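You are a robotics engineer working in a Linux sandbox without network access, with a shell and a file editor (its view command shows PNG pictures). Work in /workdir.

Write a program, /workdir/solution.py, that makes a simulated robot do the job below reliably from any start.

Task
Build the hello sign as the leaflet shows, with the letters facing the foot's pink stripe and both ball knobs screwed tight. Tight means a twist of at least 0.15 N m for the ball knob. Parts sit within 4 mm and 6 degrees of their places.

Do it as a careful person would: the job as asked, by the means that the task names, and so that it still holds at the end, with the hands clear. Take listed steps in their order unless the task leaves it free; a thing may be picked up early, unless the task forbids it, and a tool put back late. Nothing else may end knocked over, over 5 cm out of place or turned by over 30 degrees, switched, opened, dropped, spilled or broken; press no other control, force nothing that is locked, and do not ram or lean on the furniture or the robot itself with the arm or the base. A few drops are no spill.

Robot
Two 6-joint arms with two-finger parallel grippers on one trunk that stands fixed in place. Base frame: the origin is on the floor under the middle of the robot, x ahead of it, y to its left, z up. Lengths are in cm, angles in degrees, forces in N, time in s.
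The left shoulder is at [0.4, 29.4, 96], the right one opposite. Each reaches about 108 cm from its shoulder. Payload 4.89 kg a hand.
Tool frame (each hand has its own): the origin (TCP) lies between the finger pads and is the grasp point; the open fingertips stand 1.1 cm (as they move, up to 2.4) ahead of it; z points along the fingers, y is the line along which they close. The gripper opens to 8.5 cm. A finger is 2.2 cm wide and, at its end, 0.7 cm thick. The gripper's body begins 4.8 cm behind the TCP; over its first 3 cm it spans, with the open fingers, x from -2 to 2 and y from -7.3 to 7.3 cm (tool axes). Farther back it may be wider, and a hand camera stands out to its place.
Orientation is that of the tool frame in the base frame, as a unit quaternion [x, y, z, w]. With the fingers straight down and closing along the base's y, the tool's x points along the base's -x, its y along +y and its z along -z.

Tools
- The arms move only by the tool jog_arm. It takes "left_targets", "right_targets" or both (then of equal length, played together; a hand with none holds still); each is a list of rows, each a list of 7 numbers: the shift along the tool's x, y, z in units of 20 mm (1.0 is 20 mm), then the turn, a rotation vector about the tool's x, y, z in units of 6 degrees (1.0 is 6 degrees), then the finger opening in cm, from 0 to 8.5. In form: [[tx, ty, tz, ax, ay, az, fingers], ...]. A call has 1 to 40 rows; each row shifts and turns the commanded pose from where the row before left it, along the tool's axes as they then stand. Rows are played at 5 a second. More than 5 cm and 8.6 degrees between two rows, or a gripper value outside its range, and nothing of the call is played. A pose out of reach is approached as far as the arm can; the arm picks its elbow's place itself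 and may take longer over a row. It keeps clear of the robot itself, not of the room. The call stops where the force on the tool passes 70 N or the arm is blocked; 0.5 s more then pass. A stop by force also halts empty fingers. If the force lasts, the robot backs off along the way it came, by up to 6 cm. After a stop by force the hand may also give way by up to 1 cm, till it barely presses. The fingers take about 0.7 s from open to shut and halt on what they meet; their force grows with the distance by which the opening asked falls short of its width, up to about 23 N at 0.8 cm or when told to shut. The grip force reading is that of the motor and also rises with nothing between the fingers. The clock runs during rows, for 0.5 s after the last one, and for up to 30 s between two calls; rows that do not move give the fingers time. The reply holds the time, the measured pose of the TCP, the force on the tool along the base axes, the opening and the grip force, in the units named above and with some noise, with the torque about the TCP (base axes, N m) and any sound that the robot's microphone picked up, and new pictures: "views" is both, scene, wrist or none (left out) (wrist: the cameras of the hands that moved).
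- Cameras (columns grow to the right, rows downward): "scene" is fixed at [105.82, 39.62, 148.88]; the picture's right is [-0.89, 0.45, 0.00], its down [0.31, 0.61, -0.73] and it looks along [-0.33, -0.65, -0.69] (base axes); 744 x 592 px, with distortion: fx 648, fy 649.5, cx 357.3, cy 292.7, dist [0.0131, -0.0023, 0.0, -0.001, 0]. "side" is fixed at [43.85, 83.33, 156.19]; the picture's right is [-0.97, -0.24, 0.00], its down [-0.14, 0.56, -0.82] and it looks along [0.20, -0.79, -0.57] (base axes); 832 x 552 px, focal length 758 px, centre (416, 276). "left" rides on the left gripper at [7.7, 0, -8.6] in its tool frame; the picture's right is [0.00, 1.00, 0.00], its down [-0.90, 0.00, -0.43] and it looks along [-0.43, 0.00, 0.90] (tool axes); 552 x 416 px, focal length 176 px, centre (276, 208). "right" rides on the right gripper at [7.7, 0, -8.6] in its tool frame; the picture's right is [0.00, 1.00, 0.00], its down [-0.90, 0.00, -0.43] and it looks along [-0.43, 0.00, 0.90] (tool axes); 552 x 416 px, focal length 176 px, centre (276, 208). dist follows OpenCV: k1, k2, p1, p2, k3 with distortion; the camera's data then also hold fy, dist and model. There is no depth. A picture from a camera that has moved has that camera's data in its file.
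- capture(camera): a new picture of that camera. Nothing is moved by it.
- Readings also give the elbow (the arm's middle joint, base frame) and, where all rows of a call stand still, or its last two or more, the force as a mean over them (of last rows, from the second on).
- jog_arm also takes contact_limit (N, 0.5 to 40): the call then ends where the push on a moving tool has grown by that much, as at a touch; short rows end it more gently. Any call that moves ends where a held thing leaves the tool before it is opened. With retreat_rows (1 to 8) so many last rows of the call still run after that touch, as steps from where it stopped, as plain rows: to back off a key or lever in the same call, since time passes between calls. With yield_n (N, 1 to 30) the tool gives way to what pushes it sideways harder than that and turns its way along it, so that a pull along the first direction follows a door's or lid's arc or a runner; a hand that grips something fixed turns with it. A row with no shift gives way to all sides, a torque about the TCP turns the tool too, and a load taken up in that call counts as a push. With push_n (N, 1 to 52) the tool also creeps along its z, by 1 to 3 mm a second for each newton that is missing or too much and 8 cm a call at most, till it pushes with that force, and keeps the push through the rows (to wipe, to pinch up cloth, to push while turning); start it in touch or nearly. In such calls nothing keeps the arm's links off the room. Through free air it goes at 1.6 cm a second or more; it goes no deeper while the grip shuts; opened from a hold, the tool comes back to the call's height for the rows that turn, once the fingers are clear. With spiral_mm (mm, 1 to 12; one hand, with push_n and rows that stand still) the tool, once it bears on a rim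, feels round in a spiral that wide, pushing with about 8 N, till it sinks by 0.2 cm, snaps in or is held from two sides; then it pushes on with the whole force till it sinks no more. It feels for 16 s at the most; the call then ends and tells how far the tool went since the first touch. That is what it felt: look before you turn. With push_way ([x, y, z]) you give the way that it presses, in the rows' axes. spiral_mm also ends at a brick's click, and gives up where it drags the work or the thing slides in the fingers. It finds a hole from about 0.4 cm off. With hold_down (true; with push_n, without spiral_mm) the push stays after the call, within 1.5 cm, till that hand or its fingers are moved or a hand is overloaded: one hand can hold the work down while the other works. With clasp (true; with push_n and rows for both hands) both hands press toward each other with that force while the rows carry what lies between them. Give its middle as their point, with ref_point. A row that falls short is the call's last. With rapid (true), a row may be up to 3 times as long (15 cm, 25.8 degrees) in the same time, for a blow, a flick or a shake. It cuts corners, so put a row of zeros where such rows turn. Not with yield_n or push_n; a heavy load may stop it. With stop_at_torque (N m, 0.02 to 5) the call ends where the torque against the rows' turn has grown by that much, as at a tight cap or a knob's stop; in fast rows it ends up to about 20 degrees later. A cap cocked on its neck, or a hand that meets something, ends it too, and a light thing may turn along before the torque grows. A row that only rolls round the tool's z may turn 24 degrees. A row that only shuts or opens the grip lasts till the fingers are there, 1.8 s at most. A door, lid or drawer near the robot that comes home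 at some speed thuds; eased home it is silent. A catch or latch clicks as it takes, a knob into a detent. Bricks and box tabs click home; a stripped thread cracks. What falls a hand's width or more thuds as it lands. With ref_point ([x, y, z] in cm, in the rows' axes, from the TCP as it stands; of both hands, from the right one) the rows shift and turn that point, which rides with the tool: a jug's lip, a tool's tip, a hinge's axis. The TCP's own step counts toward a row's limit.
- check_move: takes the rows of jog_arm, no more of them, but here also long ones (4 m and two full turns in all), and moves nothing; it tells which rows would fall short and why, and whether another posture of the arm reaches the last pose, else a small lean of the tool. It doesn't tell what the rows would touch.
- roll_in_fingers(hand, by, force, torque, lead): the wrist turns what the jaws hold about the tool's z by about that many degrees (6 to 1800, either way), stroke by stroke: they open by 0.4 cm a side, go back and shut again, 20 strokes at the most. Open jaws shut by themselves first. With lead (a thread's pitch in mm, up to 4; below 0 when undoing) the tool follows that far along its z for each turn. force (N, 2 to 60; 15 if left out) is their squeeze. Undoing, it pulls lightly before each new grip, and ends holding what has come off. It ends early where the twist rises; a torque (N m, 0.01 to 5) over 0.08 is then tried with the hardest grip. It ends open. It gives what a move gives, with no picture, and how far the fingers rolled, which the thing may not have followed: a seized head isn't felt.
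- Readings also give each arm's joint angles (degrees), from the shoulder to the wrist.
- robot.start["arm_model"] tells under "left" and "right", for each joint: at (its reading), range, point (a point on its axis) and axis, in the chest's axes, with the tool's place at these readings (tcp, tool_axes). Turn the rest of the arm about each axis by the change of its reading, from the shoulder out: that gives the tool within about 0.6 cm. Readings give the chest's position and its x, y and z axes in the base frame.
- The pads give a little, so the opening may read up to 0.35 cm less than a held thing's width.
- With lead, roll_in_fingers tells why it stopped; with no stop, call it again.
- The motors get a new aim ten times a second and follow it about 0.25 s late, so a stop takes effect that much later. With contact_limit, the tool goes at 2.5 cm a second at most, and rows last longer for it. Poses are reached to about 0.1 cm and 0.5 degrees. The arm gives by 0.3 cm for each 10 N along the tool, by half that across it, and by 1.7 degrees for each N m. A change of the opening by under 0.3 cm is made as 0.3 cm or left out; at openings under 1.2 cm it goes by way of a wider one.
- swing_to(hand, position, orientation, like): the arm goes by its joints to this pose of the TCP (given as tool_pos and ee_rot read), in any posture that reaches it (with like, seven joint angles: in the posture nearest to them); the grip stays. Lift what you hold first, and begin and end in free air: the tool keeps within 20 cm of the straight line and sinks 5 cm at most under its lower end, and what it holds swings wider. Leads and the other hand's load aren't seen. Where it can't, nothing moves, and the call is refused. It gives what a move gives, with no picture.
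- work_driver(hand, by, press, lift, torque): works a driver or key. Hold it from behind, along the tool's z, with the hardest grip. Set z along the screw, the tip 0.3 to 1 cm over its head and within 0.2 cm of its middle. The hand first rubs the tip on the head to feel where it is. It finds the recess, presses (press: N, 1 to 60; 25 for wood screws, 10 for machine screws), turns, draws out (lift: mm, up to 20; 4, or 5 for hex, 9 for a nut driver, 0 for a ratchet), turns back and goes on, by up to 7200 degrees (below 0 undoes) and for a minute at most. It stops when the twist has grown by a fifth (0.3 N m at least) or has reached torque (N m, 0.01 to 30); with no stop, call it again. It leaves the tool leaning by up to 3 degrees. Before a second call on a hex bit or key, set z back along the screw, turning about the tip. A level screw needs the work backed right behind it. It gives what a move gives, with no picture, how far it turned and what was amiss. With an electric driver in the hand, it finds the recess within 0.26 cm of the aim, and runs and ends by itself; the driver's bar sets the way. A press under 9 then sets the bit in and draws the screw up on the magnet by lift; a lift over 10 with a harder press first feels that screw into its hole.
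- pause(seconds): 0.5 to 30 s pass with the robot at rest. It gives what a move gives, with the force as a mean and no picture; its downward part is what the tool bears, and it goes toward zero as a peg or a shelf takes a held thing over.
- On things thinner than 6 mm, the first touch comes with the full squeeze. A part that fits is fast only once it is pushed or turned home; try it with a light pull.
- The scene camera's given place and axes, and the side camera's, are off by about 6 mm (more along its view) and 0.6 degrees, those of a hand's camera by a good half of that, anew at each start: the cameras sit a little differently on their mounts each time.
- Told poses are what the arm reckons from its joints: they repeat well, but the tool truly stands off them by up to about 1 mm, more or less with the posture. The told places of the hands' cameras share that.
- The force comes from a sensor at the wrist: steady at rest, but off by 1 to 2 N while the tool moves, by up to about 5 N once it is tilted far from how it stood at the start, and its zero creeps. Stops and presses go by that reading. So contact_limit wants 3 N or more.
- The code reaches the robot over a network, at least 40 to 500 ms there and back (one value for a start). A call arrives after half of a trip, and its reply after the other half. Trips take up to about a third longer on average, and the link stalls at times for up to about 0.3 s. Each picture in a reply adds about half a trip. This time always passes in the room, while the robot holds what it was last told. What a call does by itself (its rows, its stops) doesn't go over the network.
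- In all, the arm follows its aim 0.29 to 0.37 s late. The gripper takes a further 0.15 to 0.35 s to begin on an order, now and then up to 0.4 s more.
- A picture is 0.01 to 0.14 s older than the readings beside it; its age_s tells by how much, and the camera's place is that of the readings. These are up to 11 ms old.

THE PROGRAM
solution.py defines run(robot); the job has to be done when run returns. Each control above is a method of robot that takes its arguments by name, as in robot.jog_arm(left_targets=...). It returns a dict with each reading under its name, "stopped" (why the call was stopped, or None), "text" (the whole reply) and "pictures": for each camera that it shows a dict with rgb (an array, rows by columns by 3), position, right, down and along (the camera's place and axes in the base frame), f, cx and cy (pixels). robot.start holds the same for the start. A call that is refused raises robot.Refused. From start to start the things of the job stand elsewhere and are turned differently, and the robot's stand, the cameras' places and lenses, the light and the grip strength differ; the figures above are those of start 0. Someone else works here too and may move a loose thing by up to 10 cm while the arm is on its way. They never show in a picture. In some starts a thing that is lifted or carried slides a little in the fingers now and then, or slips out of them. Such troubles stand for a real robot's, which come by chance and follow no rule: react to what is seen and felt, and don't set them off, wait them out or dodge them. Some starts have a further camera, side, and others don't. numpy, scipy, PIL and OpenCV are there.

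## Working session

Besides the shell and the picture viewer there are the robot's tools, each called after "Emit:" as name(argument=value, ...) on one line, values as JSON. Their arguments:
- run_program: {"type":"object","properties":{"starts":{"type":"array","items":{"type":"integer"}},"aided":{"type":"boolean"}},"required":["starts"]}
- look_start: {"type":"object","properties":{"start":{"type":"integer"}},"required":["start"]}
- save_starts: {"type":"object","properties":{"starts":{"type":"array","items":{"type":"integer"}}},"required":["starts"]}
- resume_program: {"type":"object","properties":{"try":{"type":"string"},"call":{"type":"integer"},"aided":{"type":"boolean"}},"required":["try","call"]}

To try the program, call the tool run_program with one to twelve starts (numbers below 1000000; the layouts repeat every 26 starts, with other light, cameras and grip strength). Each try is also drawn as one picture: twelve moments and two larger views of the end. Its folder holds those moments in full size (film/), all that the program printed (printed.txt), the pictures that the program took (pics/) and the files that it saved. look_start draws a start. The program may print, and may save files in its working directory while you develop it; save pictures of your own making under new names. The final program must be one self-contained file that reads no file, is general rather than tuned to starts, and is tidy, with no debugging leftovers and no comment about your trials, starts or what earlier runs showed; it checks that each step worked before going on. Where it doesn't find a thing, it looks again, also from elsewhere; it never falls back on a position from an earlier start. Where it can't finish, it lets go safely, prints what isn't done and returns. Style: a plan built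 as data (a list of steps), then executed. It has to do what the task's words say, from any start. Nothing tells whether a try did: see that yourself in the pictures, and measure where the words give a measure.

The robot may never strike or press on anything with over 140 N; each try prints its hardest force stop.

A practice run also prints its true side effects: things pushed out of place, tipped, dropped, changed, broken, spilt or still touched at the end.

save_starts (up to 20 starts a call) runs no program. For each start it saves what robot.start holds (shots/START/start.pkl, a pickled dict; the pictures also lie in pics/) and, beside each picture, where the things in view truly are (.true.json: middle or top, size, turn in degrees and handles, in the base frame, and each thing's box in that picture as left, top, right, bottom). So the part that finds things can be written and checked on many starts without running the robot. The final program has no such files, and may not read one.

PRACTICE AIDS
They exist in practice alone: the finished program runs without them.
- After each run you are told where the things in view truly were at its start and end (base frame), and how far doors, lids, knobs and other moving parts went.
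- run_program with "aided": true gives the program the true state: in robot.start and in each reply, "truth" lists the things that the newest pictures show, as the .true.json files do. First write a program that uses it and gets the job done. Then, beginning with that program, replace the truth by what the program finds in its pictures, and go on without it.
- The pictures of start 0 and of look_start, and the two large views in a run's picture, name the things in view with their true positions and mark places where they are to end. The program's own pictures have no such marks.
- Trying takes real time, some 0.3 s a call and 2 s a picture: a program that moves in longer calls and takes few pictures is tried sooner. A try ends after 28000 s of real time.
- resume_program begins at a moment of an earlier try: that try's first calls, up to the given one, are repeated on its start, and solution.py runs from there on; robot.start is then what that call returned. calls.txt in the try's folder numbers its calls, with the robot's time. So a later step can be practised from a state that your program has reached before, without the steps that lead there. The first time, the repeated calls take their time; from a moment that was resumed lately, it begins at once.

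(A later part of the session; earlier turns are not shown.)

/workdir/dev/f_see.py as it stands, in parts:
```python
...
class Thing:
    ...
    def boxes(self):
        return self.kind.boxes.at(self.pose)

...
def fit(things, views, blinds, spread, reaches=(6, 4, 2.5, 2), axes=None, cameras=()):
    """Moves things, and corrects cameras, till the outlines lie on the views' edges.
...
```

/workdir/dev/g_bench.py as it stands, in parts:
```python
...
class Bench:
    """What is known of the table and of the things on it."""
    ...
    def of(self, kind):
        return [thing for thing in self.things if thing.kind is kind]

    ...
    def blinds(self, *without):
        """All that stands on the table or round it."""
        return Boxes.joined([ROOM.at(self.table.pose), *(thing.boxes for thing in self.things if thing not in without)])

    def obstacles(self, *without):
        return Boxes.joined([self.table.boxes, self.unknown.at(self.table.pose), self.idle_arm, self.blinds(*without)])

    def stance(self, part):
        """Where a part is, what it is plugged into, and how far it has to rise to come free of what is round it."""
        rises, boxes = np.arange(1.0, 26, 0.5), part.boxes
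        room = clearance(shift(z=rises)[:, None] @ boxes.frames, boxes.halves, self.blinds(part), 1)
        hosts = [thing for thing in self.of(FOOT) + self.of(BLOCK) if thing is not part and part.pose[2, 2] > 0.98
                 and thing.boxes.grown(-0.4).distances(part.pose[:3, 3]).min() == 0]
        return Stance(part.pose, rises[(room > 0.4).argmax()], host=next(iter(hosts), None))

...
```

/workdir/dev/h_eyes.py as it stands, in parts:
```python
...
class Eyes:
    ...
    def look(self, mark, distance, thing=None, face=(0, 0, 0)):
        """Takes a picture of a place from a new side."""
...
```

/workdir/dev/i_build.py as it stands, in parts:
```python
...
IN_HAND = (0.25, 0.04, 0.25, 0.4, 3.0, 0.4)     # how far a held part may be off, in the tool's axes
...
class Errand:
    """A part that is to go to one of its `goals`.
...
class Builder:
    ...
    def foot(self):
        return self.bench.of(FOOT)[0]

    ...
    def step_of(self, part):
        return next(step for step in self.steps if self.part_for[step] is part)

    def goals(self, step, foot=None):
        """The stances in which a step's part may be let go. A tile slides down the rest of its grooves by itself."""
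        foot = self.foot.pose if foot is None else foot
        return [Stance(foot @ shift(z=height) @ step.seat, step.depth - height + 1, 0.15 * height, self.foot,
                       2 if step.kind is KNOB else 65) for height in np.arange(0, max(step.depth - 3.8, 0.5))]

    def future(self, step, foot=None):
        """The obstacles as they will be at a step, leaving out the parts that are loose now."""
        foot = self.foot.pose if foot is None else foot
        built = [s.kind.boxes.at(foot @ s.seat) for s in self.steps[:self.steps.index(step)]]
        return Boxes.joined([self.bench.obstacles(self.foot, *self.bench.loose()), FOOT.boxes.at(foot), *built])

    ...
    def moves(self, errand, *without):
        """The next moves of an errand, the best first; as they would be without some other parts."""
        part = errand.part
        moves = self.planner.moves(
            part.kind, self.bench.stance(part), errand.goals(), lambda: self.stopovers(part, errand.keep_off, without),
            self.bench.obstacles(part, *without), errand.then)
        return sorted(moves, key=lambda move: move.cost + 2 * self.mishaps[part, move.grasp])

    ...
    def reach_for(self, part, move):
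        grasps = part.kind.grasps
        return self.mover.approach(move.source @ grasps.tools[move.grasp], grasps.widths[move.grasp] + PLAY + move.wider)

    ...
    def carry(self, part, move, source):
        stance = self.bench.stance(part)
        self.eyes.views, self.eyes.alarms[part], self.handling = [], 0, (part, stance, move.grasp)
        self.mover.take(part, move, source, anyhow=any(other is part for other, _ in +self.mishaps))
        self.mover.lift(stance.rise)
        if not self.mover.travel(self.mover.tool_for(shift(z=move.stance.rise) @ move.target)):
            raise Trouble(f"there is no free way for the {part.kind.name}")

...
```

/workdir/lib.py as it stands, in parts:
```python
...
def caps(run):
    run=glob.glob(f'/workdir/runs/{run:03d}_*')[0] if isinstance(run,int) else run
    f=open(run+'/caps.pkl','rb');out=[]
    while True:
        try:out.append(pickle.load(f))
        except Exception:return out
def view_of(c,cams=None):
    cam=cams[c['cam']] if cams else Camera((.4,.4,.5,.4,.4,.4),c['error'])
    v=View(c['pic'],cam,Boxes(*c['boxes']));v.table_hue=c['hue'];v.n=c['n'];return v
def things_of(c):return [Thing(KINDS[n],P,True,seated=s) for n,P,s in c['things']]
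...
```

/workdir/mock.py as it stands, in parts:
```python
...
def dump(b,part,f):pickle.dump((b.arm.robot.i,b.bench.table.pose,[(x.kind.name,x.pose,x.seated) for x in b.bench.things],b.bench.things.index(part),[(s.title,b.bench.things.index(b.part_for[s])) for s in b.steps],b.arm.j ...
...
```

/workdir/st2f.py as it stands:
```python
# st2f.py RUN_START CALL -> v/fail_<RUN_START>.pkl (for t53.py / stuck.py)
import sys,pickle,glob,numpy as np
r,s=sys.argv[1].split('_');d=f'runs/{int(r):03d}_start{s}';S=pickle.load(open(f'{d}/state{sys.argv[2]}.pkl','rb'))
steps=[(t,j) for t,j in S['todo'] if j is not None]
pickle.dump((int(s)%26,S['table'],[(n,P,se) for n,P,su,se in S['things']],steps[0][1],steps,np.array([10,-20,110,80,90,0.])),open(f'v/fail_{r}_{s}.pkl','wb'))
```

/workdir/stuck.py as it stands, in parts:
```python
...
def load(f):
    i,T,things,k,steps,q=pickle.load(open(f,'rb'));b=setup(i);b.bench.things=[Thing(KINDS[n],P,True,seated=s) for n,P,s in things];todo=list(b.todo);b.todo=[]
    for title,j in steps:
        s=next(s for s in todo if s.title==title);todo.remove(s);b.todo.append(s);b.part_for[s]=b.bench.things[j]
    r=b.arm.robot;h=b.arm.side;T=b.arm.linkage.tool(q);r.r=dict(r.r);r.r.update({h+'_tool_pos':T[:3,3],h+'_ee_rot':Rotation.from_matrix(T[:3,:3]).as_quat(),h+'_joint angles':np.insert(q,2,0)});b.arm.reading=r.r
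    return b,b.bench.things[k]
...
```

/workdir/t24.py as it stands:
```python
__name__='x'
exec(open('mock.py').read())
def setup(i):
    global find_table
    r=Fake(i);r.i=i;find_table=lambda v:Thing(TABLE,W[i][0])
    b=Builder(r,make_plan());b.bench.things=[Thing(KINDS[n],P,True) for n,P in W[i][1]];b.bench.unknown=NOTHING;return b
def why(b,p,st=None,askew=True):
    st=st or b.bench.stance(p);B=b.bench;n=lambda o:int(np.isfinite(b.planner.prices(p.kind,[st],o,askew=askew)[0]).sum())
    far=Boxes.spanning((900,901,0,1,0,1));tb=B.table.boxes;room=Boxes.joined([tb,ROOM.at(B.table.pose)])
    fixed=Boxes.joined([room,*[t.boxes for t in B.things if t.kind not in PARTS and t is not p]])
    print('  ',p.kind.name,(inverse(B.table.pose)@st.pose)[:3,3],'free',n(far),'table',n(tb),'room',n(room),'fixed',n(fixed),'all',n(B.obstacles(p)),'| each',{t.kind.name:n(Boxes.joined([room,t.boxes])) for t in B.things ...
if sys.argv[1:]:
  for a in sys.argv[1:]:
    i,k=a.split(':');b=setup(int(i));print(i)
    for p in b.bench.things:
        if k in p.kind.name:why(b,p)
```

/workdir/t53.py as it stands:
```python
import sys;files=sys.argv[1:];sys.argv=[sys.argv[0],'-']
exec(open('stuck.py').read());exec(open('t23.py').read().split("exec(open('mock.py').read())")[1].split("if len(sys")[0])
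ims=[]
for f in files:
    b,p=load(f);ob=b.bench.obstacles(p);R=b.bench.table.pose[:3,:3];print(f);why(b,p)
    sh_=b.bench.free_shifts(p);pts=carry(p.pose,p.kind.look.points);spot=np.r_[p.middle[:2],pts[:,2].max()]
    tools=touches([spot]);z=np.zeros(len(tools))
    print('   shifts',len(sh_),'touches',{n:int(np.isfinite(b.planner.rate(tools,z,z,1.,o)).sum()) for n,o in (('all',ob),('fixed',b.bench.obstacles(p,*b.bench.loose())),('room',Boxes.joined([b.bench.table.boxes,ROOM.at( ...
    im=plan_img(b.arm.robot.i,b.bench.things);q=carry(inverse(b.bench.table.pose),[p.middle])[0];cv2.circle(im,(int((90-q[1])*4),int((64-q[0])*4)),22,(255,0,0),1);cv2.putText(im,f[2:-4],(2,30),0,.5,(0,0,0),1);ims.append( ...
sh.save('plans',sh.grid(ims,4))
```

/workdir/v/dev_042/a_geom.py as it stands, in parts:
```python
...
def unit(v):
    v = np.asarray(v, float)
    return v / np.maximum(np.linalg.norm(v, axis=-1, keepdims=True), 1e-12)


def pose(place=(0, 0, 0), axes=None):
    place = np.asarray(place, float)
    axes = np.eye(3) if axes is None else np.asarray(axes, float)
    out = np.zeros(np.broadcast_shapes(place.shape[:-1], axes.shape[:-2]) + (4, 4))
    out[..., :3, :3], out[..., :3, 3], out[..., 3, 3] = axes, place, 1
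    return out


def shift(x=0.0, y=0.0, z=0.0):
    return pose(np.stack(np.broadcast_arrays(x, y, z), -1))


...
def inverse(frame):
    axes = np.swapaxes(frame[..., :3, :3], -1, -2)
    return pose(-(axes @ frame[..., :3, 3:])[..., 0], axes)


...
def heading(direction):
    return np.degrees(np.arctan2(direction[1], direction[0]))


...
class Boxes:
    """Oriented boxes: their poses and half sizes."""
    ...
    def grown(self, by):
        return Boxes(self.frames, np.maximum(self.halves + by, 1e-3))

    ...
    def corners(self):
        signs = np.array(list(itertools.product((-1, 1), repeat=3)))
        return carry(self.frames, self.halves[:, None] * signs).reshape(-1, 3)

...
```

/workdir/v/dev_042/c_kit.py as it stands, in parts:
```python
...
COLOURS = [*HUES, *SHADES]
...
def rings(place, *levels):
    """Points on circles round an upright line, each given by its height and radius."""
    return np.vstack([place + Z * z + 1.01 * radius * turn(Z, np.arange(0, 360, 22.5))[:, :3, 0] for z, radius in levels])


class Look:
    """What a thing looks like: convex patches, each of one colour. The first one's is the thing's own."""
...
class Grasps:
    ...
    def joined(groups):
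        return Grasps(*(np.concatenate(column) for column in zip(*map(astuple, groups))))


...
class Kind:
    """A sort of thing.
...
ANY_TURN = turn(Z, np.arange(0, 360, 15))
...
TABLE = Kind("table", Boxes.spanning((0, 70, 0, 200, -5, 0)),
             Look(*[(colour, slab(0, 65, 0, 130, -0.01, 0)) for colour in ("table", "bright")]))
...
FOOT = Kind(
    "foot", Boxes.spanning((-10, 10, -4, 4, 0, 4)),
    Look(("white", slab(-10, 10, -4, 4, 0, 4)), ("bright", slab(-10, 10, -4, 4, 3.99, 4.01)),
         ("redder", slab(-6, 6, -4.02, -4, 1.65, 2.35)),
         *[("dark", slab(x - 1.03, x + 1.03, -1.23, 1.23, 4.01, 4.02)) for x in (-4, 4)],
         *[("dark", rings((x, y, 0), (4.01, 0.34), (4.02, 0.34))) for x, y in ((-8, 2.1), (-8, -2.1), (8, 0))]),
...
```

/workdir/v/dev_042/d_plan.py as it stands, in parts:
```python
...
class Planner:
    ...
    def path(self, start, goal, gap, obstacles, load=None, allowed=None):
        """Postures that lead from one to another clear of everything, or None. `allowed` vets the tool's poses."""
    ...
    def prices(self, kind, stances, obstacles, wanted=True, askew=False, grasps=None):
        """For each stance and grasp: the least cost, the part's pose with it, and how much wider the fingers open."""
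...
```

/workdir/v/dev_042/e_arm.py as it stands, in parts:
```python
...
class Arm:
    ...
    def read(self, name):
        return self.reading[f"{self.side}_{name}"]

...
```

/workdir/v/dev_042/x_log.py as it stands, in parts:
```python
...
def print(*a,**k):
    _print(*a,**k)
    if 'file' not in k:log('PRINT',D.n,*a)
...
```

```bash
cd /workdir && python3 st2f.py 43_11 479 && python3 st2f.py 43_11 447 ; cat > t71.py <<'E'
import sys,os;A=sys.argv[1:];sys.argv=[sys.argv[0],'-']
exec(open('stuck.py').read())
for a in A:
    r,c=a.split(':');os.system(f'python3 st2f.py {r} {c}')
    b,p=load(f'v/fail_{r}.pkl');S=pickle.load(open('runs/%03d_start%s/state%s.pkl'%(int(r.split('_')[0]),r.split('_')[1],c),'rb'))
    b.bench.table.pose=S['table'];b.bench.idle_arm=Boxes(*S['idle'])
    p=b.bench.of(RED_TULIP)[0];step=b.step_of(p)
    print(a,p.pose[:3,3],p.pose[:3,2],'foot',b.foot.pose[:3,3],heading(b.foot.pose[:3,0]))
    then=Boxes.joined([b.future(step)])
    for name,ob in (('now',b.bench.obstacles(p)),('then',then),('then+.3',then.grown(.3))):
        fin=b.planner.prices(p.kind,b.goals(step),ob)[0].min(0);tk=b.planner.prices(p.kind,[b.bench.stance(p)],ob)[0][0]
        print(' ',name,'finish',np.flatnonzero(np.isfinite(fin)),'take',np.flatnonzero(np.isfinite(tk)),tk[np.isfinite(tk)].round(1))
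    m=b.moves(Errand(p,lambda:b.goals(step)));print('  moves',[(x.grasp,x.last,round(x.cost,1),bool(b.reach_for(p,x))) for x in m[:4]])
E
python3 t71.py 43_11:447 43_11:479 43_6:466 43_6:488; python3 lg.py 43_11 479 505 | cut -c1-170
```

```text
43_11:447 [ 86.85 -14.16  74.3 ] [-0.06 -1.    0.06] foot [ 76.38 -30.04  74.  ] -89.56537959851757
  now finish [ 0  1  8  9 10 11 14 15 16 17 18 19 30 31 32 33] take [] []
  then finish [ 8  9 10 11 14 15 16 17 18 19 31] take [] []
  then+.3 finish [ 9 10 11 14 15 16 17 31] take [] []
  moves []
43_11:479 [ 86.85 -14.16  74.3 ] [-0.06 -1.    0.06] foot [ 76.4  -30.04  74.  ] -89.4284725117829
  now finish [ 8  9 10 11 14 15 16 17 18 19 30 31] take [] []
  then finish [ 8  9 10 11 14 15 16 17 18 19 30 31] take [] []
  then+.3 finish [ 9 10 11 14 15 16 17 31] take [] []
  moves []
43_6:466 [88.92 -7.15 74.3 ] [-0.06 -1.    0.06] foot [ 78.74 -24.75  74.  ] -77.06846194833349
  now finish [ 0  1  6  8  9 10 11 12 13 14 15 16 17 18 19 30 31 32 33] take [] []
  then finish [ 6  8  9 10 11 12 13 14 15 16 17 18 19 30 31] take [] []
  then+.3 finish [ 9 10 11 14 15 16 17 18 19 31] take [] []
  moves []
43_6:488 [88.92 -7.15 74.3 ] [-0.06 -1.    0.06] foot [ 78.72 -24.74  74.  ] -77.20637518036924
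  now finish [ 6  8  9 10 11 12 13 14 15 16 17 18 19 30 31] take [] []
  then finish [ 6  8  9 10 11 12 13 14 15 16 17 18 19 30 31] take [] []
  then+.3 finish [ 9 10 11 14 15 16 17 18 19 31] take [] []
  moves []
== ns/043_start11
479 capture right capture<look
REFIT 479 confirm yellow tulip True like 50 0.96 moved 0.23 0.1 | [-0.08 0.14 -0. ] yaw 164 tilt 0/0 -> [-0.04 -0.04 0.14] yaw 164 tilt 0/0
STEP 479 plug in the red tulip t 1242.4 cpu 112
480 stay<grip<approach<drag<pick_up 3 1245.9 [66.49, -27.87, 89.11] [-0.5, -0.1, -0.6] 0.0
481 follow<go<travel<approach<drag 6 1248.1 [61.62, -24.08, 97.06] [0.5, -0.2, -0.9] 0.0
482 follow<go<travel<approach<drag 21 1253.0 [76.73, -20.11, 112.42] [-0.2, 1.1, -0.8] 0.0
483 follow<go<travel<approach<drag 10 1255.7 [88.5, -25.74, 94.98] [-0.6, 1.2, -0.6] 0.0
484 follow<go<travel<approach<drag 7 1257.8 [87.39, -29.2, 82.95] [0.2, 1.6, 0.0] 0.0
485 line<drag<drag<pick_up<bring 2 {cl: 8} 1260.4 [86.12, -28.42, 79.5] [0.0, 1.3, -0.7] 0.0
486 line<drag<drag<pick_up<bring 10 {cl: 3} 1262.4 [86.11, -28.44, 78.78] [0.0, 1.0, 0.3] 0.0 stopped in row 7 TOUCH
487 drag<drag<pick_up<bring<build_in 19 {'push_n': 7, 'push_way': [0.0007039479078548294, -0.34579841091759206, 0.9383085651661776]} 1266.9 [88.14, -33.14, 76.4] [-0.1, 1
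488 line<lift<drag<drag<pick_up 1 1267.8 [88.13, -33.1, 77.47] [-0.3, 1.1, -0.9] 0.0
489 line<drag<drag<pick_up<bring 2 1268.9 [88.76, -33.5, 79.51] [-0.1, 1.7, -1.2] 0.0
490 stay<grip<look<look_at<examine 3 1270.8 [88.75, -33.5, 79.53] [0.0, 1.4, -1.2] 4.0
491 follow<go<look<look_at 8 1273.4 [91.12, -39.26, 82.78] [-0.7, 1.4, -1.1] 4.0
492 follow<go<look<look_at 8 1275.8 [90.06, -38.8, 81.68] [-1.6, 0.6, -1.0] 4.0
493 capture right capture<look
494 capture scene capture<examine
FIND 494 red tulip 2 lead 104 like 156 0.99 [85.88 -27.8 75.28] [-0. -0.13 0.02] yaw -0 tilt 86/86
495 follow<go<look<look_at 10 1280.0 [90.86, -34.43, 86.25] [-1.1, 0.6, -1.2] 4.0
496 follow<go<look<look_at 14 1283.5 [89.34, -23.24, 84.17] [-0.2, 0.8, -0.7] 4.0
497 capture right capture<look
FIND 497 red tulip 3 lead 170 like 245 0.99 [85.86 -27.8 75.28] [-0.01 -0.13 0.02] yaw -0 tilt 86/86
498 stay<grip<approach<drag<pick_up 3 1287.3 [89.33, -23.23, 84.17] [-0.4, 0.7, -0.5] 0.0
499 follow<go<travel<approach<drag 14 1291.0 [90.08, -25.53, 85.08] [-0.5, 1.2, -1.1] 0.0
500 follow<go<travel<approach<drag 27 1297.1 [87.23, -28.6, 83.02] [0.1, 1.6, -0.3] 0.0
501 line<drag<drag<pick_up<bring 2 {cl: 8} 1299.3 [86.01, -27.92, 79.5] [0.2, 1.4, -0.3] 0.0
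502 line<drag<drag<pick_up<bring 10 {cl: 3} 1301.5 [86.08, -27.94, 78.73] [-0.1, 0.9, 0.6] 0.0 stopped in row 8 TOUCH
503 drag<drag<pick_up<bring<build_in 19 {'push_n': 7, 'push_way': [0.0010387068100214947, 0.34560172585131516, 0.9383807160085693]} 1306.0 [88.0, -32.67, 76.37] [0.0, 1.8
504 line<lift<drag<drag<pick_up 1 1307.0 [88.0, -32.66, 77.42] [0.4, 1.1, -1.2] 0.0
505 line<drag<drag<pick_up<bring 2 1308.1 [88.68, -33.08, 79.47] [0.0, 1.4, -1.0] 0.0
```

```bash
cd /workdir && cat > t72.py <<'E'
exec(open('t71.py').read().split('for a in A')[0])
for a in A:
    r,c=a.split(':');os.system(f'python3 st2f.py {r} {c}')
    b,p=load(f'v/fail_{r}.pkl');S=pickle.load(open('runs/%03d_start%s/state%s.pkl'%(int(r.split('_')[0]),r.split('_')[1],c),'rb'))
    b.bench.table.pose=S['table'];b.bench.idle_arm=Boxes(*S['idle'])
    p=b.bench.of(RED_TULIP)[0];P=p.pose;print(a,P[2,:3],'table frame',carry(inverse(S['table']),[P[:3,3],p.middle]))
    why(b,p)
    for d in ((0,0),(.5,0),(-.5,0),(0,.5),(0,-.5),(-1,0),(-2,0),(1,0),(2,0)):
        p.pose=shift(*d)@P;tk=b.planner.prices(p.kind,[b.bench.stance(p)],b.bench.obstacles(p))[0][0];print('  ',d,np.flatnonzero(np.isfinite(tk)),tk[np.isfinite(tk)].round(1),b.bench.stance(p).rise)
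E
python3 t72.py 43_11:447 43_6:466
```

```text
43_11:447 [ 1.   -0.    0.06] table frame [[31.49 54.15  0.3 ]
 [30.56 40.01  1.2 ]]
   red tulip [31.49 54.15  0.3 ] free 37 table 24 room 24 fixed 21 all 0 | each {'heart': 7, 'letter H': 7, 'post': 11, 'rail': 3, 'knob': 5}
   (0, 0) [] [] 1.0
   (0.5, 0) [16 17] [1.5 1.5] 1.0
   (-0.5, 0) [] [] 1.0
   (0, 0.5) [] [] 1.0
   (0, -0.5) [] [] 1.0
   (-1, 0) [] [] 1.0
   (-2, 0) [] [] 1.0
   (1, 0) [16 17] [1.5 1.5] 1.0
   (2, 0) [16 17] [1.5 1.5] 1.0
43_6:466 [ 1.   -0.    0.06] table frame [[33.38 56.25  0.3 ]
 [32.51 42.1   1.2 ]]
   red tulip [33.38 56.25  0.3 ] free 36 table 22 room 22 fixed 17 all 0 | each {'heart': 7, 'letter H': 5, 'post': 11, 'rail': 3, 'knob': 3}
   (0, 0) [] [] 1.0
   (0.5, 0) [] [] 1.0
   (-0.5, 0) [] [] 1.0
   (0, 0.5) [] [] 1.0
   (0, -0.5) [] [] 1.0
   (-1, 0) [] [] 1.0
   (-2, 0) [] [] 1.0
   (1, 0) [] [] 1.0
   (2, 0) [16 17] [1.5 1.5] 1.0
```

```bash
cd /workdir && cat t70.py; for d in runs/04[123]_* runs/038_*; do grep -E "REFIT.*sight_held.*tulip" $d/log.txt | sed -E "s/REFIT ([0-9]+) [^ ]+ /${d##*/} \1 /; s/ +/ /g; s/err //g; s/yaw [-0-9]+ //g; s/like //" ; done | cut -c1-150 | head -70
```

```text
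import glob,re,sys
for f in sorted(glob.glob('runs/0[3-9]*/log.txt')):
    if int(f[5:8])<int(sys.argv[2]):continue
    cur=None;out=[]
    for l in open(f):
        m=re.match(r'CARRY (\d+) (.*) (last|host|table) cost.* g (\d+) (\S+) slants (\d+) (\d+)',l)
        if m:
            cur=dict(n=m[1],name=m[2][:3],g=m[4],w=m[5],s=m[6]+'/'+m[7],ev=[]) if sys.argv[1] in m[2] and m[3]!='table' else None
            if cur:out.append(cur)
        if not cur:continue
        m=re.match(r'REFIT \d+ sight_held.* moved (\S+) (\S+) \| err \[([^\]]*)\].*-> err \[([^\]]*)\] yaw \S+ tilt (\S+)',l)
        h=lambda s:'%.2f'%(sum(float(x)**2 for x in s.split()[:2])**.5)
        if m:cur['ev'].append([f'{h(m[3])}>{h(m[4])} m{m[1]} t{m[5]}',0])
        if 'line<lower<feel_in' in l and cur['ev']:cur['ev'][-1][1]+=1
    for c in out:print(f[5:16].replace('start',''),c['n'],c['name'],c['w'],c['s'],' | '.join(f'{a} x{b}' for a,b in c['ev']))
042_start1 535 yellow tulip True 83 0.97 moved 0.21 0.6 | [ 0.18 -0.14 -0.03] tilt 0/1 -> [ 0.09 -0.04 0.08] tilt 1/1
042_start1 558 red tulip True 53 0.93 moved 0.16 0.7 | [-0.06 -0.14 0.28] tilt 0/0 -> [-0.03 -0.15 0.18] tilt 1/0
042_start1 584 purple tulip True 72 0.94 moved 0.15 0.7 | [ 0.06 -0.05 0.09] tilt 0/1 -> [ 0.1 -0.01 0.13] tilt 1/1
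042_start14 613 yellow tulip True 92 0.91 moved 0.12 0.6 | [ 0.06 -0. 0.09] tilt 0/1 -> [0.03 0.04 0.17] tilt 1/1
042_start14 635 red tulip True 144 0.95 moved 0.13 0.4 | [ 0.05 -0.07 0.19] tilt 0/0 -> [0.06 0.01 0.21] tilt 0/0
042_start14 659 purple tulip True 80 0.95 moved 0.13 0.6 | [0.03 0.02 0.02] tilt 1/1 -> [0.02 0.08 0.05] tilt 1/1
042_start16 546 yellow tulip True 90 0.95 moved 0.12 0.2 | [0.13 0. 0.09] tilt 0/0 -> [0.04 0.03 0.15] tilt 0/0
042_start16 569 red tulip True 55 0.94 moved 0.10 0.2 | [ 0.1 -0.02 0.06] tilt 0/1 -> [ 0.03 -0. 0.11] tilt 0/1
042_start16 591 purple tulip True 63 0.96 moved 0.15 0.1 | [ 0.03 0.07 -0.02] tilt 0/1 -> [ 0.07 -0.02 0.08] tilt 0/1
042_start17 494 yellow tulip True 79 0.99 moved 0.06 0.1 | [-0.02 -0.15 -0.01] tilt 0/0 -> [-0.04 -0.11 0.02] tilt 0/0
042_start17 507 yellow tulip True 77 0.98 moved 0.09 0.2 | [ 0.02 -0.14 0.07] tilt 0/0 -> [-0. -0.08 0.09] tilt 0/0
042_start17 531 red tulip True 41 0.84 moved 0.05 0.5 | [ 0.04 -0.15 0.19] tilt 0/0 -> [ 0. -0.06 0.15] tilt 0/0
042_start17 553 purple tulip True 76 0.89 moved 0.09 0.4 | [0.17 0.25 0.01] tilt 0/1 -> [0.13 0.23 0. ] tilt 0/1
042_start9 579 yellow tulip True 75 0.98 moved 0.10 0.4 | [-0.05 0.16 0.08] tilt 0/0 -> [-0.05 0.11 0.15] tilt 1/0
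042_start9 603 red tulip True 117 0.97 moved 0.21 0.9 | [0.03 0.01 0.15] tilt 0/1 -> [0. 0.09 0.08] tilt 1/1
042_start9 626 purple tulip True 79 0.82 moved 0.14 0.5 | [-0.09 0.26 0.13] tilt 0/2 -> [-0.04 0.2 0.16] tilt 1/2
043_start11 463 yellow tulip True 84 0.98 moved 0.33 1.3 | [ 0.18 -0.18 -0.11] tilt 0/0 -> [ 0.05 -0.09 0.07] tilt 1/0
043_start11 589 red tulip True 112 0.97 moved 0.52 1.8 | [-0.02 0.24 0.27] tilt 0/1 -> [-0.03 -0.04 0.27] tilt 1/1
043_start11 613 purple tulip True 99 0.88 moved 0.67 2.4 | [0.12 0.3 0.04] tilt 0/1 -> [-0.03 -0.06 0.16] tilt 2/1
043_start12 524 yellow tulip True 62 0.95 moved 0.19 0.8 | [-0.04 0.18 0.09] tilt 0/0 -> [0.03 0.28 0.11] tilt 1/0
043_start12 537 yellow tulip True 67 0.91 moved 0.32 1.4 | [0.02 0.29 0.11] tilt 0/1 -> [0.04 0.48 0.15] tilt 2/1
043_start12 582 yellow tulip True 88 0.82 moved 0.81 3.5 | [ 0.52 -0.25 0.11] tilt 0/4 -> [ 0.05 -0.07 0.17] tilt 4/4
043_start12 604 yellow tulip True 60 0.79 moved 0.68 2.6 | [-0.05 0.01 -0.11] tilt 0/2 -> [0.07 0.37 0.17] tilt 2/2
043_start12 617 yellow tulip True 60 0.85 moved 0.10 0.5 | [0.14 0.4 0.19] tilt 0/4 -> [0.19 0.43 0.21] tilt 1/4
043_start12 684 yellow tulip True 24 0.96 moved 0.11 0.1 | [0.12 0.17 0.04] tilt 0/1 -> [0.05 0.1 0.04] tilt 0/1
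043_start12 706 red tulip True 159 0.89 moved 0.08 0.3 | [0.02 0.02 0.16] tilt 0/0 -> [0.05 0. 0.18] tilt 1/0
043_start12 728 purple tulip True 105 0.95 moved 0.08 0.3 | [-0.07 -0.11 0.12] tilt 0/1 -> [-0.03 -0.14 0.11] tilt 0/1
043_start12 773 purple tulip True 80 0.94 moved 0.16 1.0 | [ 0.04 0. -0.02] tilt 0/0 -> [ 0.04 -0.04 0.02] tilt 1/0
043_start13 487 yellow tulip True 94 0.91 moved 0.13 0.2 | [ 0.07 -0.12 0.01] tilt 0/1 -> [ 0.01 -0.04 0.09] tilt 0/1
043_start13 509 red tulip True 72 0.95 moved 0.03 0.0 | [ 0.02 -0.05 0.09] tilt 0/0 -> [ 0.04 -0.05 0.06] tilt 0/0
043_start13 530 purple tulip True 80 0.96 moved 0.14 0.3 | [ 0.09 0.07 -0.07] tilt 0/0 -> [0.05 0.07 0.07] tilt 1/0
043_start17 540 yellow tulip True 79 0.99 moved 0.10 0.3 | [ 0.04 -0.1 -0.02] tilt 0/0 -> [-0. -0.12 0.05] tilt 0/0
043_start17 566 red tulip True 102 0.96 moved 0.16 0.5 | [ 0. -0.04 0.15] tilt 0/1 -> [-0.02 -0.11 0.21] tilt 1/1
043_start17 589 purple tulip True 76 0.89 moved 0.14 0.6 | [ 0.24 0.25 -0.03] tilt 0/1 -> [ 0.18 0.22 -0.01] tilt 1/1
043_start6 480 yellow tulip True 91 0.94 moved 0.21 0.2 | [ 0.09 -0.1 -0.02] tilt 0/1 -> [ 0.01 -0.1 0.16] tilt 0/1
043_start6 900 red tulip True 118 0.96 moved 0.08 0.4 | [-0.07 -0.05 0.03] tilt 0/1 -> [-0.05 -0.1 0.11] tilt 0/1
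043_start6 922 purple tulip True 113 0.91 moved 0.34 1.1 | [-0.18 0.02 0. ] tilt 0/2 -> [-0.02 0. 0.13] tilt 1/2
```

```bash
cd /workdir && python3 t70.py tulip 38 | cut -c1-200; python3 lg.py 43_12 516 560 | cut -c1-150; cat t69.py
```

```text
038_21 624 yel 2.4 30/30 
038_21 648 red 2.4 41/45 
038_21 671 pur 2.4 30/30 
038_24 592 yel 2.4 30/30 
038_24 630 red 2.4 26/60 
038_24 657 pur 2.4 30/30 
038_7/ 471 yel 2.4 30/30 
038_7/ 497 red 2.4 41/45 
038_7/ 518 pur 2.4 30/30 
041_22 624 yel 2.4 30/30 
041_22 699 yel 2.4 39/45 
041_22 721 red 2.4 30/30 
041_22 745 red 0.6 26/60 
041_22 799 red 0.6 10/60 
041_22 817 red 2.4 41/45 
041_22 839 pur 2.4 30/30 
042_1/ 527 yel 2.4 30/30 0.23>0.10 m0.21 t1/1 x1
042_1/ 549 red 2.4 41/45 0.15>0.15 m0.16 t1/0 x2
042_1/ 575 pur 0.6 41/45 0.08>0.10 m0.15 t1/1 x1
042_14 605 yel 2.4 30/30 0.06>0.05 m0.12 t1/1 x1
042_14 626 red 2.4 26/60 0.09>0.06 m0.13 t0/0 x1
042_14 650 pur 0.6 41/45 0.04>0.08 m0.13 t1/1 x1
042_16 538 yel 2.4 30/30 0.13>0.05 m0.12 t0/0 x1
042_16 560 red 2.4 41/45 0.10>0.03 m0.10 t0/1 x1
042_16 582 pur 2.4 41/45 0.08>0.07 m0.15 t0/1 x2
042_17 486 yel 2.4 30/30 0.15>0.12 m0.06 t0/0 x5 | 0.14>0.08 m0.09 t0/0 x3
042_17 524 red 2.4 41/45 0.16>0.06 m0.05 t0/0 x1
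042_17 545 pur 2.4 30/30 0.30>0.26 m0.09 t0/1 x2
042_9/ 571 yel 2.4 30/30 0.17>0.12 m0.10 t1/0 x2
042_9/ 595 red 0.6 26/60 0.03>0.09 m0.21 t1/1 x1
042_9/ 619 pur 2.4 30/30 0.28>0.20 m0.14 t1/2 x1
043_11 453 yel 2.4 30/30 0.25>0.10 m0.33 t1/0 x5
043_11 581 red 2.4 43/45 0.24>0.05 m0.52 t1/1 x1
043_11 605 pur 2.4 30/30 0.32>0.07 m0.67 t2/1 x1
043_12 516 yel 2.4 30/30 0.18>0.28 m0.19 t1/0 x5 | 0.29>0.48 m0.32 t2/1 x19 | 0.58>0.09 m0.81 t4/4 x1
043_12 596 yel 2.4 30/30 0.05>0.38 m0.68 t2/2 x5 | 0.42>0.47 m0.10 t1/4 x19
043_12 674 yel 2.4 39/45 0.21>0.11 m0.11 t0/1 x1
043_12 697 red 2.4 26/60 0.03>0.05 m0.08 t1/0 x1
043_12 720 pur 2.4 41/45 0.13>0.14 m0.08 t0/1 x0
043_12 765 pur 0.6 41/45 0.04>0.06 m0.16 t1/0 x2
043_13 480 yel 2.4 30/30 0.14>0.04 m0.13 t0/1 x1
043_13 500 red 2.4 26/60 0.05>0.06 m0.03 t0/0 x1
043_13 523 pur 0.6 60/60 0.11>0.09 m0.14 t1/0 x1
043_17 532 yel 2.4 30/30 0.11>0.12 m0.10 t0/0 x2
043_17 557 red 2.4 56/30 0.04>0.11 m0.16 t1/1 x1
043_17 581 pur 2.4 30/30 0.35>0.28 m0.14 t1/1 x2
043_6/ 472 yel 2.4 30/30 0.13>0.10 m0.21 t0/1 x1
043_6/ 891 red 2.4 56/30 0.09>0.11 m0.08 t0/1 x1
043_6/ 915 pur 2.4 30/30 0.18>0.02 m0.34 t1/2 x1
== ns/043_start12
516 capture scene capture<glance
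REFIT 516 check_bench yellow tulip True like 73 0.82 moved 0.13 0.1 | [0.02 0.01 -0. ] yaw 161 tilt 0/0 -> [-0.03 -0.11 -0. ] yaw 161 tilt 0/0
CARRY 516 yellow tulip last cost 2.1 g 9 2.4 slants 30 30 wider 0.0 to [64.51 -23.38 74.6 ]
517 line<take<carry 3 {cl: 8} 1304.0 [67.39, -36.07, 85.22] [-1.6, -0.3, 2.2] 3.64
518 stay<grip<take<carry 3 1305.8 [67.4, -36.07, 85.23] [-1.7, -0.3, 2.3] 2.35
519 line<lift<carry 2 1307.2 [67.36, -36.08, 88.25] [-1.1, -1.0, 1.9] 2.35
520 follow<go<travel<carry 10 1309.9 [69.4, -35.51, 92.5] [-0.7, 0.0, 1.0] 2.35
521 follow<go<travel<carry 21 1314.8 [69.15, -28.35, 95.22] [0.6, 1.8, 0.0] 2.35
522 follow<go<travel<carry 8 1317.1 [64.57, -24.22, 89.57] [0.8, 2.1, 0.0] 2.35
523 capture right capture<sight_held
524 capture scene capture<sight_held
REFIT 524 sight_held yellow tulip True like 62 0.95 moved 0.19 0.8 | [-0.04 0.18 0.09] yaw 161 tilt 0/0 -> [0.03 0.28 0.11] yaw 161 tilt 1/0
REFIT 524 sight foot True like 366 0.62 moved 0.02 0.0 | [0.08 0.12 0. ] yaw -0 tilt 0/0 -> [0.07 0.1 0. ] yaw -0 tilt 0/0
525 feel_in<enter<put<build_in<do 2 1318.4 [64.41, -24.21, 89.11] [1.1, 1.9, 0.3] 2.35
526 line<lower<feel_in<enter<put 9 {cl: 3} 1320.2 [64.48, -24.24, 88.63] [1.2, 1.9, -0.4] 2.35 stopped in row 6 TOUCH
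527 feel_in<enter<put<build_in<do 3 1321.4 [64.48, -24.01, 89.22] [0.4, 1.7, 0.1] 2.35
528 line<lower<feel_in<enter<put 10 {cl: 3} 1323.2 [64.45, -23.99, 88.62] [0.4, 1.6, 0.0] 2.35 stopped in row 6 TOUCH
529 feel_in<enter<put<build_in<do 3 1324.4 [64.55, -24.53, 89.2] [0.4, 2.1, -0.2] 2.35
530 line<lower<feel_in<enter<put 10 {cl: 3} 1326.3 [64.44, -24.47, 88.62] [0.8, 2.0, 0.0] 2.35 stopped in row 6 TOUCH
531 feel_in<enter<put<build_in<do 3 1327.5 [64.35, -24.13, 89.19] [1.0, 1.5, -0.8] 2.35
532 line<lower<feel_in<enter<put 10 {cl: 3} 1329.3 [64.26, -24.1, 88.64] [0.5, 2.2, 0.3] 2.35 stopped in row 6 TOUCH
533 feel_in<enter<put<build_in<do 3 1330.5 [64.71, -24.34, 89.24] [0.5, 2.1, -0.6] 2.35
534 line<lower<feel_in<enter<put 10 {cl: 3} 1332.2 [64.7, -24.35, 88.64] [1.3, 2.5, 0.0] 2.35 stopped in row 6 TOUCH
535 feel_in<enter<put<build_in<do 1 1333.1 [64.68, -24.36, 89.18] [0.8, 2.2, 0.1] 2.35
536 capture right capture<sight_held
537 capture scene capture<sight_held
REFIT 537 sight_held yellow tulip True like 67 0.91 moved 0.32 1.4 | [0.02 0.29 0.11] yaw 161 tilt 0/1 -> [0.04 0.48 0.15] yaw 161 tilt 2/1
REFIT 537 sight foot True like 367 0.62 moved 0.01 0.0 | [0.07 0.1 0. ] yaw -0 tilt 0/0 -> [0.08 0.1 -0. ] yaw -0 tilt 0/0
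538 feel_in<enter<put<build_in<do 2 1334.4 [64.46, -24.31, 89.18] [0.7, 1.9, -0.3] 2.35
539 line<lower<feel_in<enter<put 10 {cl: 4} 1336.2 [64.48, -24.33, 88.65] [0.9, 1.9, 0.1] 2.35 stopped in row 6 TOUCH
540 feel_in<enter<put<build_in<do 3 1337.5 [64.46, -24.06, 89.17] [0.7, 1.6, 0.0] 2.35
541 line<lower<feel_in<enter<put 10 {cl: 4} 1339.4 [64.43, -24.12, 88.66] [1.0, 2.4, -0.1] 2.35 stopped in row 7 TOUCH
542 feel_in<enter<put<build_in<do 3 1340.6 [64.46, -24.46, 89.12] [0.9, 2.2, -1.2] 2.35
543 line<lower<feel_in<enter<put 10 {cl: 4} 1342.5 [64.55, -24.49, 88.65] [0.9, 2.1, 0.4] 2.35 stopped in row 6 TOUCH
544 feel_in<enter<put<build_in<do 3 1343.7 [64.25, -24.23, 89.17] [0.8, 1.6, -1.3] 2.35
545 line<lower<feel_in<enter<put 10 {cl: 4} 1345.4 [64.29, -24.15, 88.65] [0.9, 2.1, -0.1] 2.35 stopped in row 6 TOUCH
546 feel_in<enter<put<build_in<do 3 1346.7 [64.61, -24.46, 89.11] [0.8, 1.5, -1.2] 2.35
547 line<lower<feel_in<enter<put 10 {cl: 4} 1348.4 [64.7, -24.46, 88.62] [1.0, 1.9, -0.3] 2.35 stopped in row 6 TOUCH
548 feel_in<enter<put<build_in<do 3 1349.7 [64.32, -24.37, 89.2] [1.0, 2.2, -0.7] 2.35
549 line<lower<feel_in<enter<put 10 {cl: 4} 1351.4 [64.28, -24.38, 88.64] [0.5, 1.3, -0.5] 2.35 stopped in row 6 TOUCH
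550 feel_in<enter<put<build_in<do 3 1352.6 [64.63, -24.18, 89.11] [1.1, 1.9, -0.2] 2.35
551 line<lower<feel_in<enter<put 10 {cl: 4} 1354.6 [64.67, -24.19, 88.65] [0.2, 1.7, -0.5] 2.35 stopped in row 7 TOUCH
552 feel_in<enter<put<build_in<do 3 1355.8 [64.42, -23.91, 89.18] [1.0, 2.1, -0.7] 2.35
553 line<lower<feel_in<enter<put 10 {cl: 4} 1357.6 [64.45, -23.96, 88.64] [0.5, 1.3, 0.5] 2.35 stopped in row 6 TOUCH
554 feel_in<enter<put<build_in<do 3 1358.9 [64.35, -24.61, 89.11] [1.0, 2.2, -0.1] 2.35
555 line<lower<feel_in<enter<put 10 {cl: 4} 1360.7 [64.31, -24.6, 88.63] [0.3, 1.7, -0.1] 2.35 stopped in row 6 TOUCH
556 feel_in<enter<put<build_in<do 3 1361.9 [64.78, -24.17, 89.19] [0.6, 1.7, -0.6] 2.35
557 line<lower<feel_in<enter<put 10 {cl: 4} 1363.9 [64.76, -24.18, 88.65] [1.0, 2.2, 0.1] 2.35 stopped in row 7 TOUCH
558 feel_in<enter<put<build_in<do 3 1365.1 [64.11, -24.27, 89.18] [1.3, 1.6, -0.7] 2.35
559 line<lower<feel_in<enter<put 10 {cl: 4} 1367.0 [64.11, -24.28, 88.62] [0.6, 1.4, -0.3] 2.35 stopped in row 7 TOUCH
560 feel_in<enter<put<build_in<do 3 1368.2 [64.83, -24.48, 89.11] [0.5, 2.0, -0.7] 2.35
exec(open('lib.py').read())
# overlays of a held part at sight_held captures: t69.py RUN_startN r n1 n2 ...
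run,r=sys.argv[1],float(sys.argv[2]);N=list(map(int,sys.argv[3:]));C={c['n']:c for c in caps('/workdir/runs/'+run)};ims=[]
for n in N:
    cs=[C[n],C[n+1]];V=[view_of(c) for c in cs];c=cs[0];b=Bench(Thing(TABLE,c['table']));b.things=things_of(c);t=b.things[c['held'][0]];t.pose=c['tool']@c['held'][1];bl=b.blinds(t)
    fit([t],V,lambda _:bl,IN_HAND,(10,6,4,2.5,2),c['tool'])
    p=carry(t.pose,[(0,0,t.kind.middle[2]/2-1)])[0]
    for v in V:ims.append(crop_fit(v,t,bl,r,p,480))
sh.save('a',sh.grid(ims,4))
```

```bash
cd /workdir && python3 t69.py 043_start12 5 523 536 603 616 && python3 -c "
from PIL import Image;im=Image.open('/workdir/v/a.png');print(im.size)"
```

```text
(1920, 960)
```

View /workdir/v/a.png

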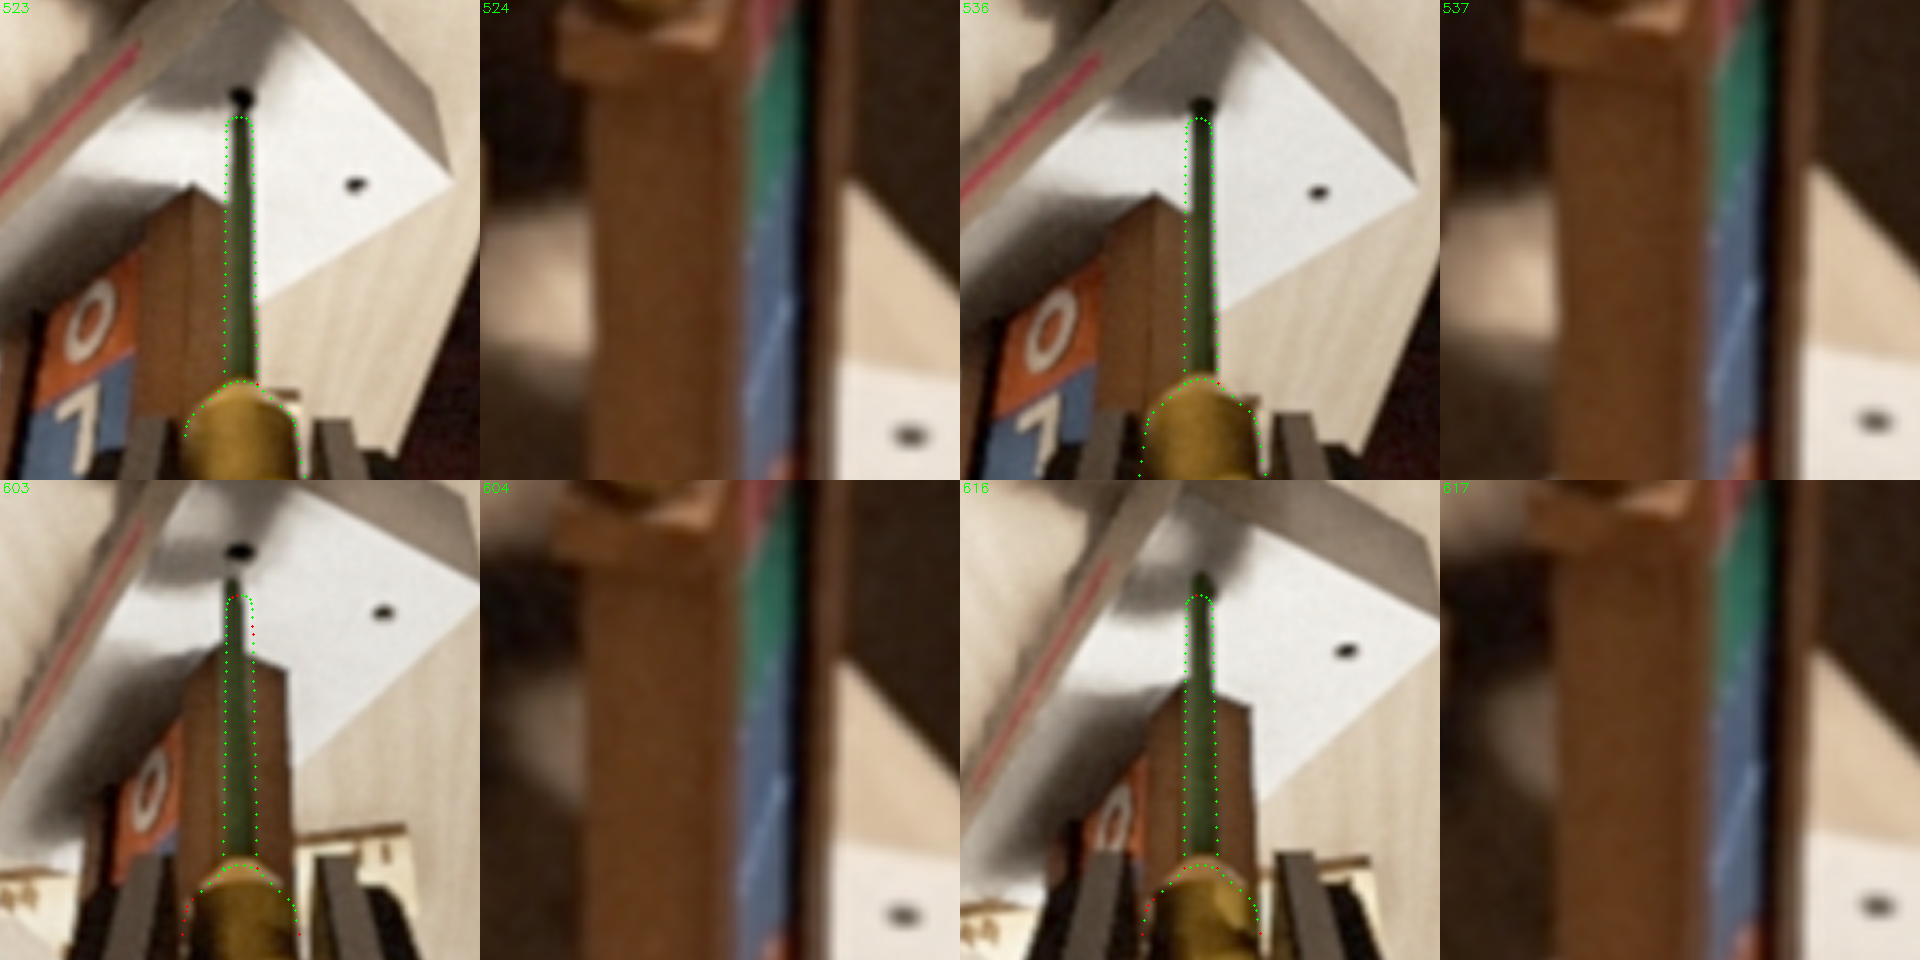

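```bash
cd /workdir && cat > t73.py <<'E'
exec(open('lib.py').read())
# collect tulip sightings
import os
if not os.path.exists('v/tul.pkl'):
    out=[]
    for run in sorted(glob.glob('runs/04[1-9]_*')):
        C=caps(run);first=True
        for a,c in zip(C,C[1:]):
            if a['who'].startswith('capture<sight_held') or 'sight_held' in a['who']:
                if a['cam']!='scene' and c['cam']=='scene' and a['held'] and 'tulip' in a['things'][a['held'][0]][0]:out.append((run[5:],a,c))
        del C
    pickle.dump(out,open('v/tul.pkl','wb'))
S=pickle.load(open('v/tul.pkl','rb'))
def variant(kind,dark):
    L=kind.boxes.corners()[:,2].max();col=COLOURS[kind.look.colour]
    P=[(col,rings(Z*L,(-3.1,.35),(-2.35,.95),(-1.3,1.05),(0,.85)))]
    if dark:P.append(("dark",rings(0,(0,.3),(dark,.3))))
    P.append(("green",rings(0,(dark*0.8,.3),(L-3.1,.3))))
    return Kind(kind.name,kind.boxes,Look(*P),alike=ANY_TURN)
VAR={'none':None,'old':(0,IN_HAND),'lat':(0,(.25,.04,.25,1.5,3,1.5)),'dark':(2,IN_HAND),'both':(2,(.25,.04,.25,1.5,3,1.5)),'both2':(2,(.2,.04,.2,1.5,2,1.5))}
res={k:[] for k in VAR};names=[]
for run,a,c in S:
    b=Bench(Thing(TABLE,a['table']));b.things=things_of(a);t=b.things[a['held'][0]];P=a['tool']@a['held'][1];bl=b.blinds(t);V=[view_of(a),view_of(c)]
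    L=t.kind.boxes.corners()[:,2].max();mid=carry(P,[(0,0,L/2)])[0];T=[x for x in c['truth'] if x['name']=='wooden tulip'];F=[x for x in c['truth'] if x['name']=='sign foot']
    if not T or not F or P[2,2]<.99:continue
    T=min(T,key=lambda x:np.linalg.norm(x['centre']-mid))
    if np.linalg.norm(T['centre']-mid)>1:continue
    g=carry(inverse(P),[a['tool'][:3,3]])[0,2];off=b.of(FOOT)[0].middle-F[0]['centre']
    if g<L/2+1.5:continue
    names.append((run,a['n'],t.kind.name))
    for k,v in VAR.items():
        row=[]
        for views in (V,V[:1]):
            th=Thing(t.kind,P)
            if v:th=Thing(variant(t.kind,v[0]),P);fit([th],views,lambda _:bl,v[1],(10,6,4,2.5,2),a['tool'])
            e=carry(th.pose,[(0,0,L/2)])[0]-T['centre']-off
            row.append((inverse(a['tool'])[1,:3]@e,unit(np.cross(a['tool'][:3,1],Z))@e))
        res[k].append(row)
for k,r in res.items():
    r=np.array(r);print(k,len(r),'rms across/along both',np.sqrt((r[:,0]**2).mean(0)),'hand only',np.sqrt((r[:,1]**2).mean(0)),'max',np.abs(r[:,1]).max(0),'mean',r[:,1].mean(0))
for i,n in enumerate(names):
    if abs(np.array(res['old'][i])).max()>.2 or abs(np.array(res['both'][i])).max()>.2:print(n,*[f'{k} {np.array(res[k][i][1])}' for k in res])
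E
python3 t73.py
```

```text
none 37 rms across/along both [0.09 0.19] hand only [0.09 0.19] max [0.27 0.49] mean [-0.    0.08]
old 37 rms across/along both [0.07 0.14] hand only [0.07 0.2 ] max [0.2  0.39] mean [-0.    0.14]
lat 37 rms across/along both [0.06 0.14] hand only [0.06 0.2 ] max [0.15 0.48] mean [-0.01  0.14]
dark 37 rms across/along both [0.07 0.11] hand only [0.07 0.18] max [0.2  0.46] mean [-0.01  0.1 ]
both 37 rms across/along both [0.06 0.11] hand only [0.06 0.19] max [0.15 0.56] mean [-0.01  0.11]
both2 37 rms across/along both [0.06 0.14] hand only [0.06 0.19] max [0.15 0.46] mean [-0.01  0.13]
('042_start1', 534, 'yellow tulip') none [-0.06  0.16] old [-0.05  0.21] lat [-0.05  0.22] dark [-0.04  0.2 ] both [-0.04  0.21] both2 [-0.05  0.21]
('042_start17', 493, 'yellow tulip') none [0.03 0.09] old [0.03 0.12] lat [0.02 0.12] dark [ 0.   -0.29] both [ 0.   -0.29] both2 [0.01 0.05]
('042_start17', 552, 'purple tulip') none [-0.    0.41] old [0.02 0.37] lat [0.03 0.39] dark [0.01 0.1 ] both [0.01 0.11] both2 [0.03 0.45]
('043_start11', 462, 'yellow tulip') none [0.1  0.31] old [0.08 0.34] lat [0.08 0.34] dark [0.08 0.33] both [0.08 0.33] both2 [0.08 0.33]
('043_start11', 612, 'purple tulip') none [-0.14  0.38] old [-0.09  0.38] lat [-0.08  0.41] dark [-0.09  0.27] both [-0.08  0.24] both2 [-0.08  0.26]
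('043_start12', 536, 'yellow tulip') none [0.04 0.2 ] old [0.02 0.39] lat [0.02 0.36] dark [0.01 0.11] both [0.01 0.11] both2 [0.01 0.13]
('043_start12', 581, 'yellow tulip') none [-0.27  0.49] old [-0.16  0.39] lat [-0.12  0.48] dark [-0.15  0.46] both [-0.11  0.56] both2 [-0.12  0.46]
('043_start12', 603, 'yellow tulip') none [ 0.1  -0.12] old [0.08 0.26] lat [0.   0.22] dark [0.03 0.19] both [-0.02  0.14] both2 [-0.02  0.08]
('043_start12', 616, 'yellow tulip') none [0.01 0.31] old [-0.04  0.35] lat [-0.04  0.34] dark [-0.04  0.24] both [-0.05  0.21] both2 [-0.05  0.34]
('043_start12', 727, 'purple tulip') none [-0.14  0.2 ] old [-0.1   0.27] lat [-0.08  0.24] dark [-0.11  0.32] both [-0.1   0.37] both2 [-0.1   0.33]
('043_start13', 529, 'purple tulip') none [0.08 0.11] old [0.09 0.2 ] lat [0.1 0.2] dark [0.09 0.21] both [0.1  0.21] both2 [0.1  0.19]
('043_start17', 588, 'purple tulip') none [-0.09  0.38] old [-0.06  0.32] lat [-0.06  0.34] dark [-0.05  0.33] both [-0.05  0.36] both2 [-0.05  0.39]
('043_start6', 479, 'yellow tulip') none [0.12 0.1 ] old [0.07 0.19] lat [0.06 0.2 ] dark [0.08 0.2 ] both [0.07 0.2 ] both2 [0.07 0.19]
```

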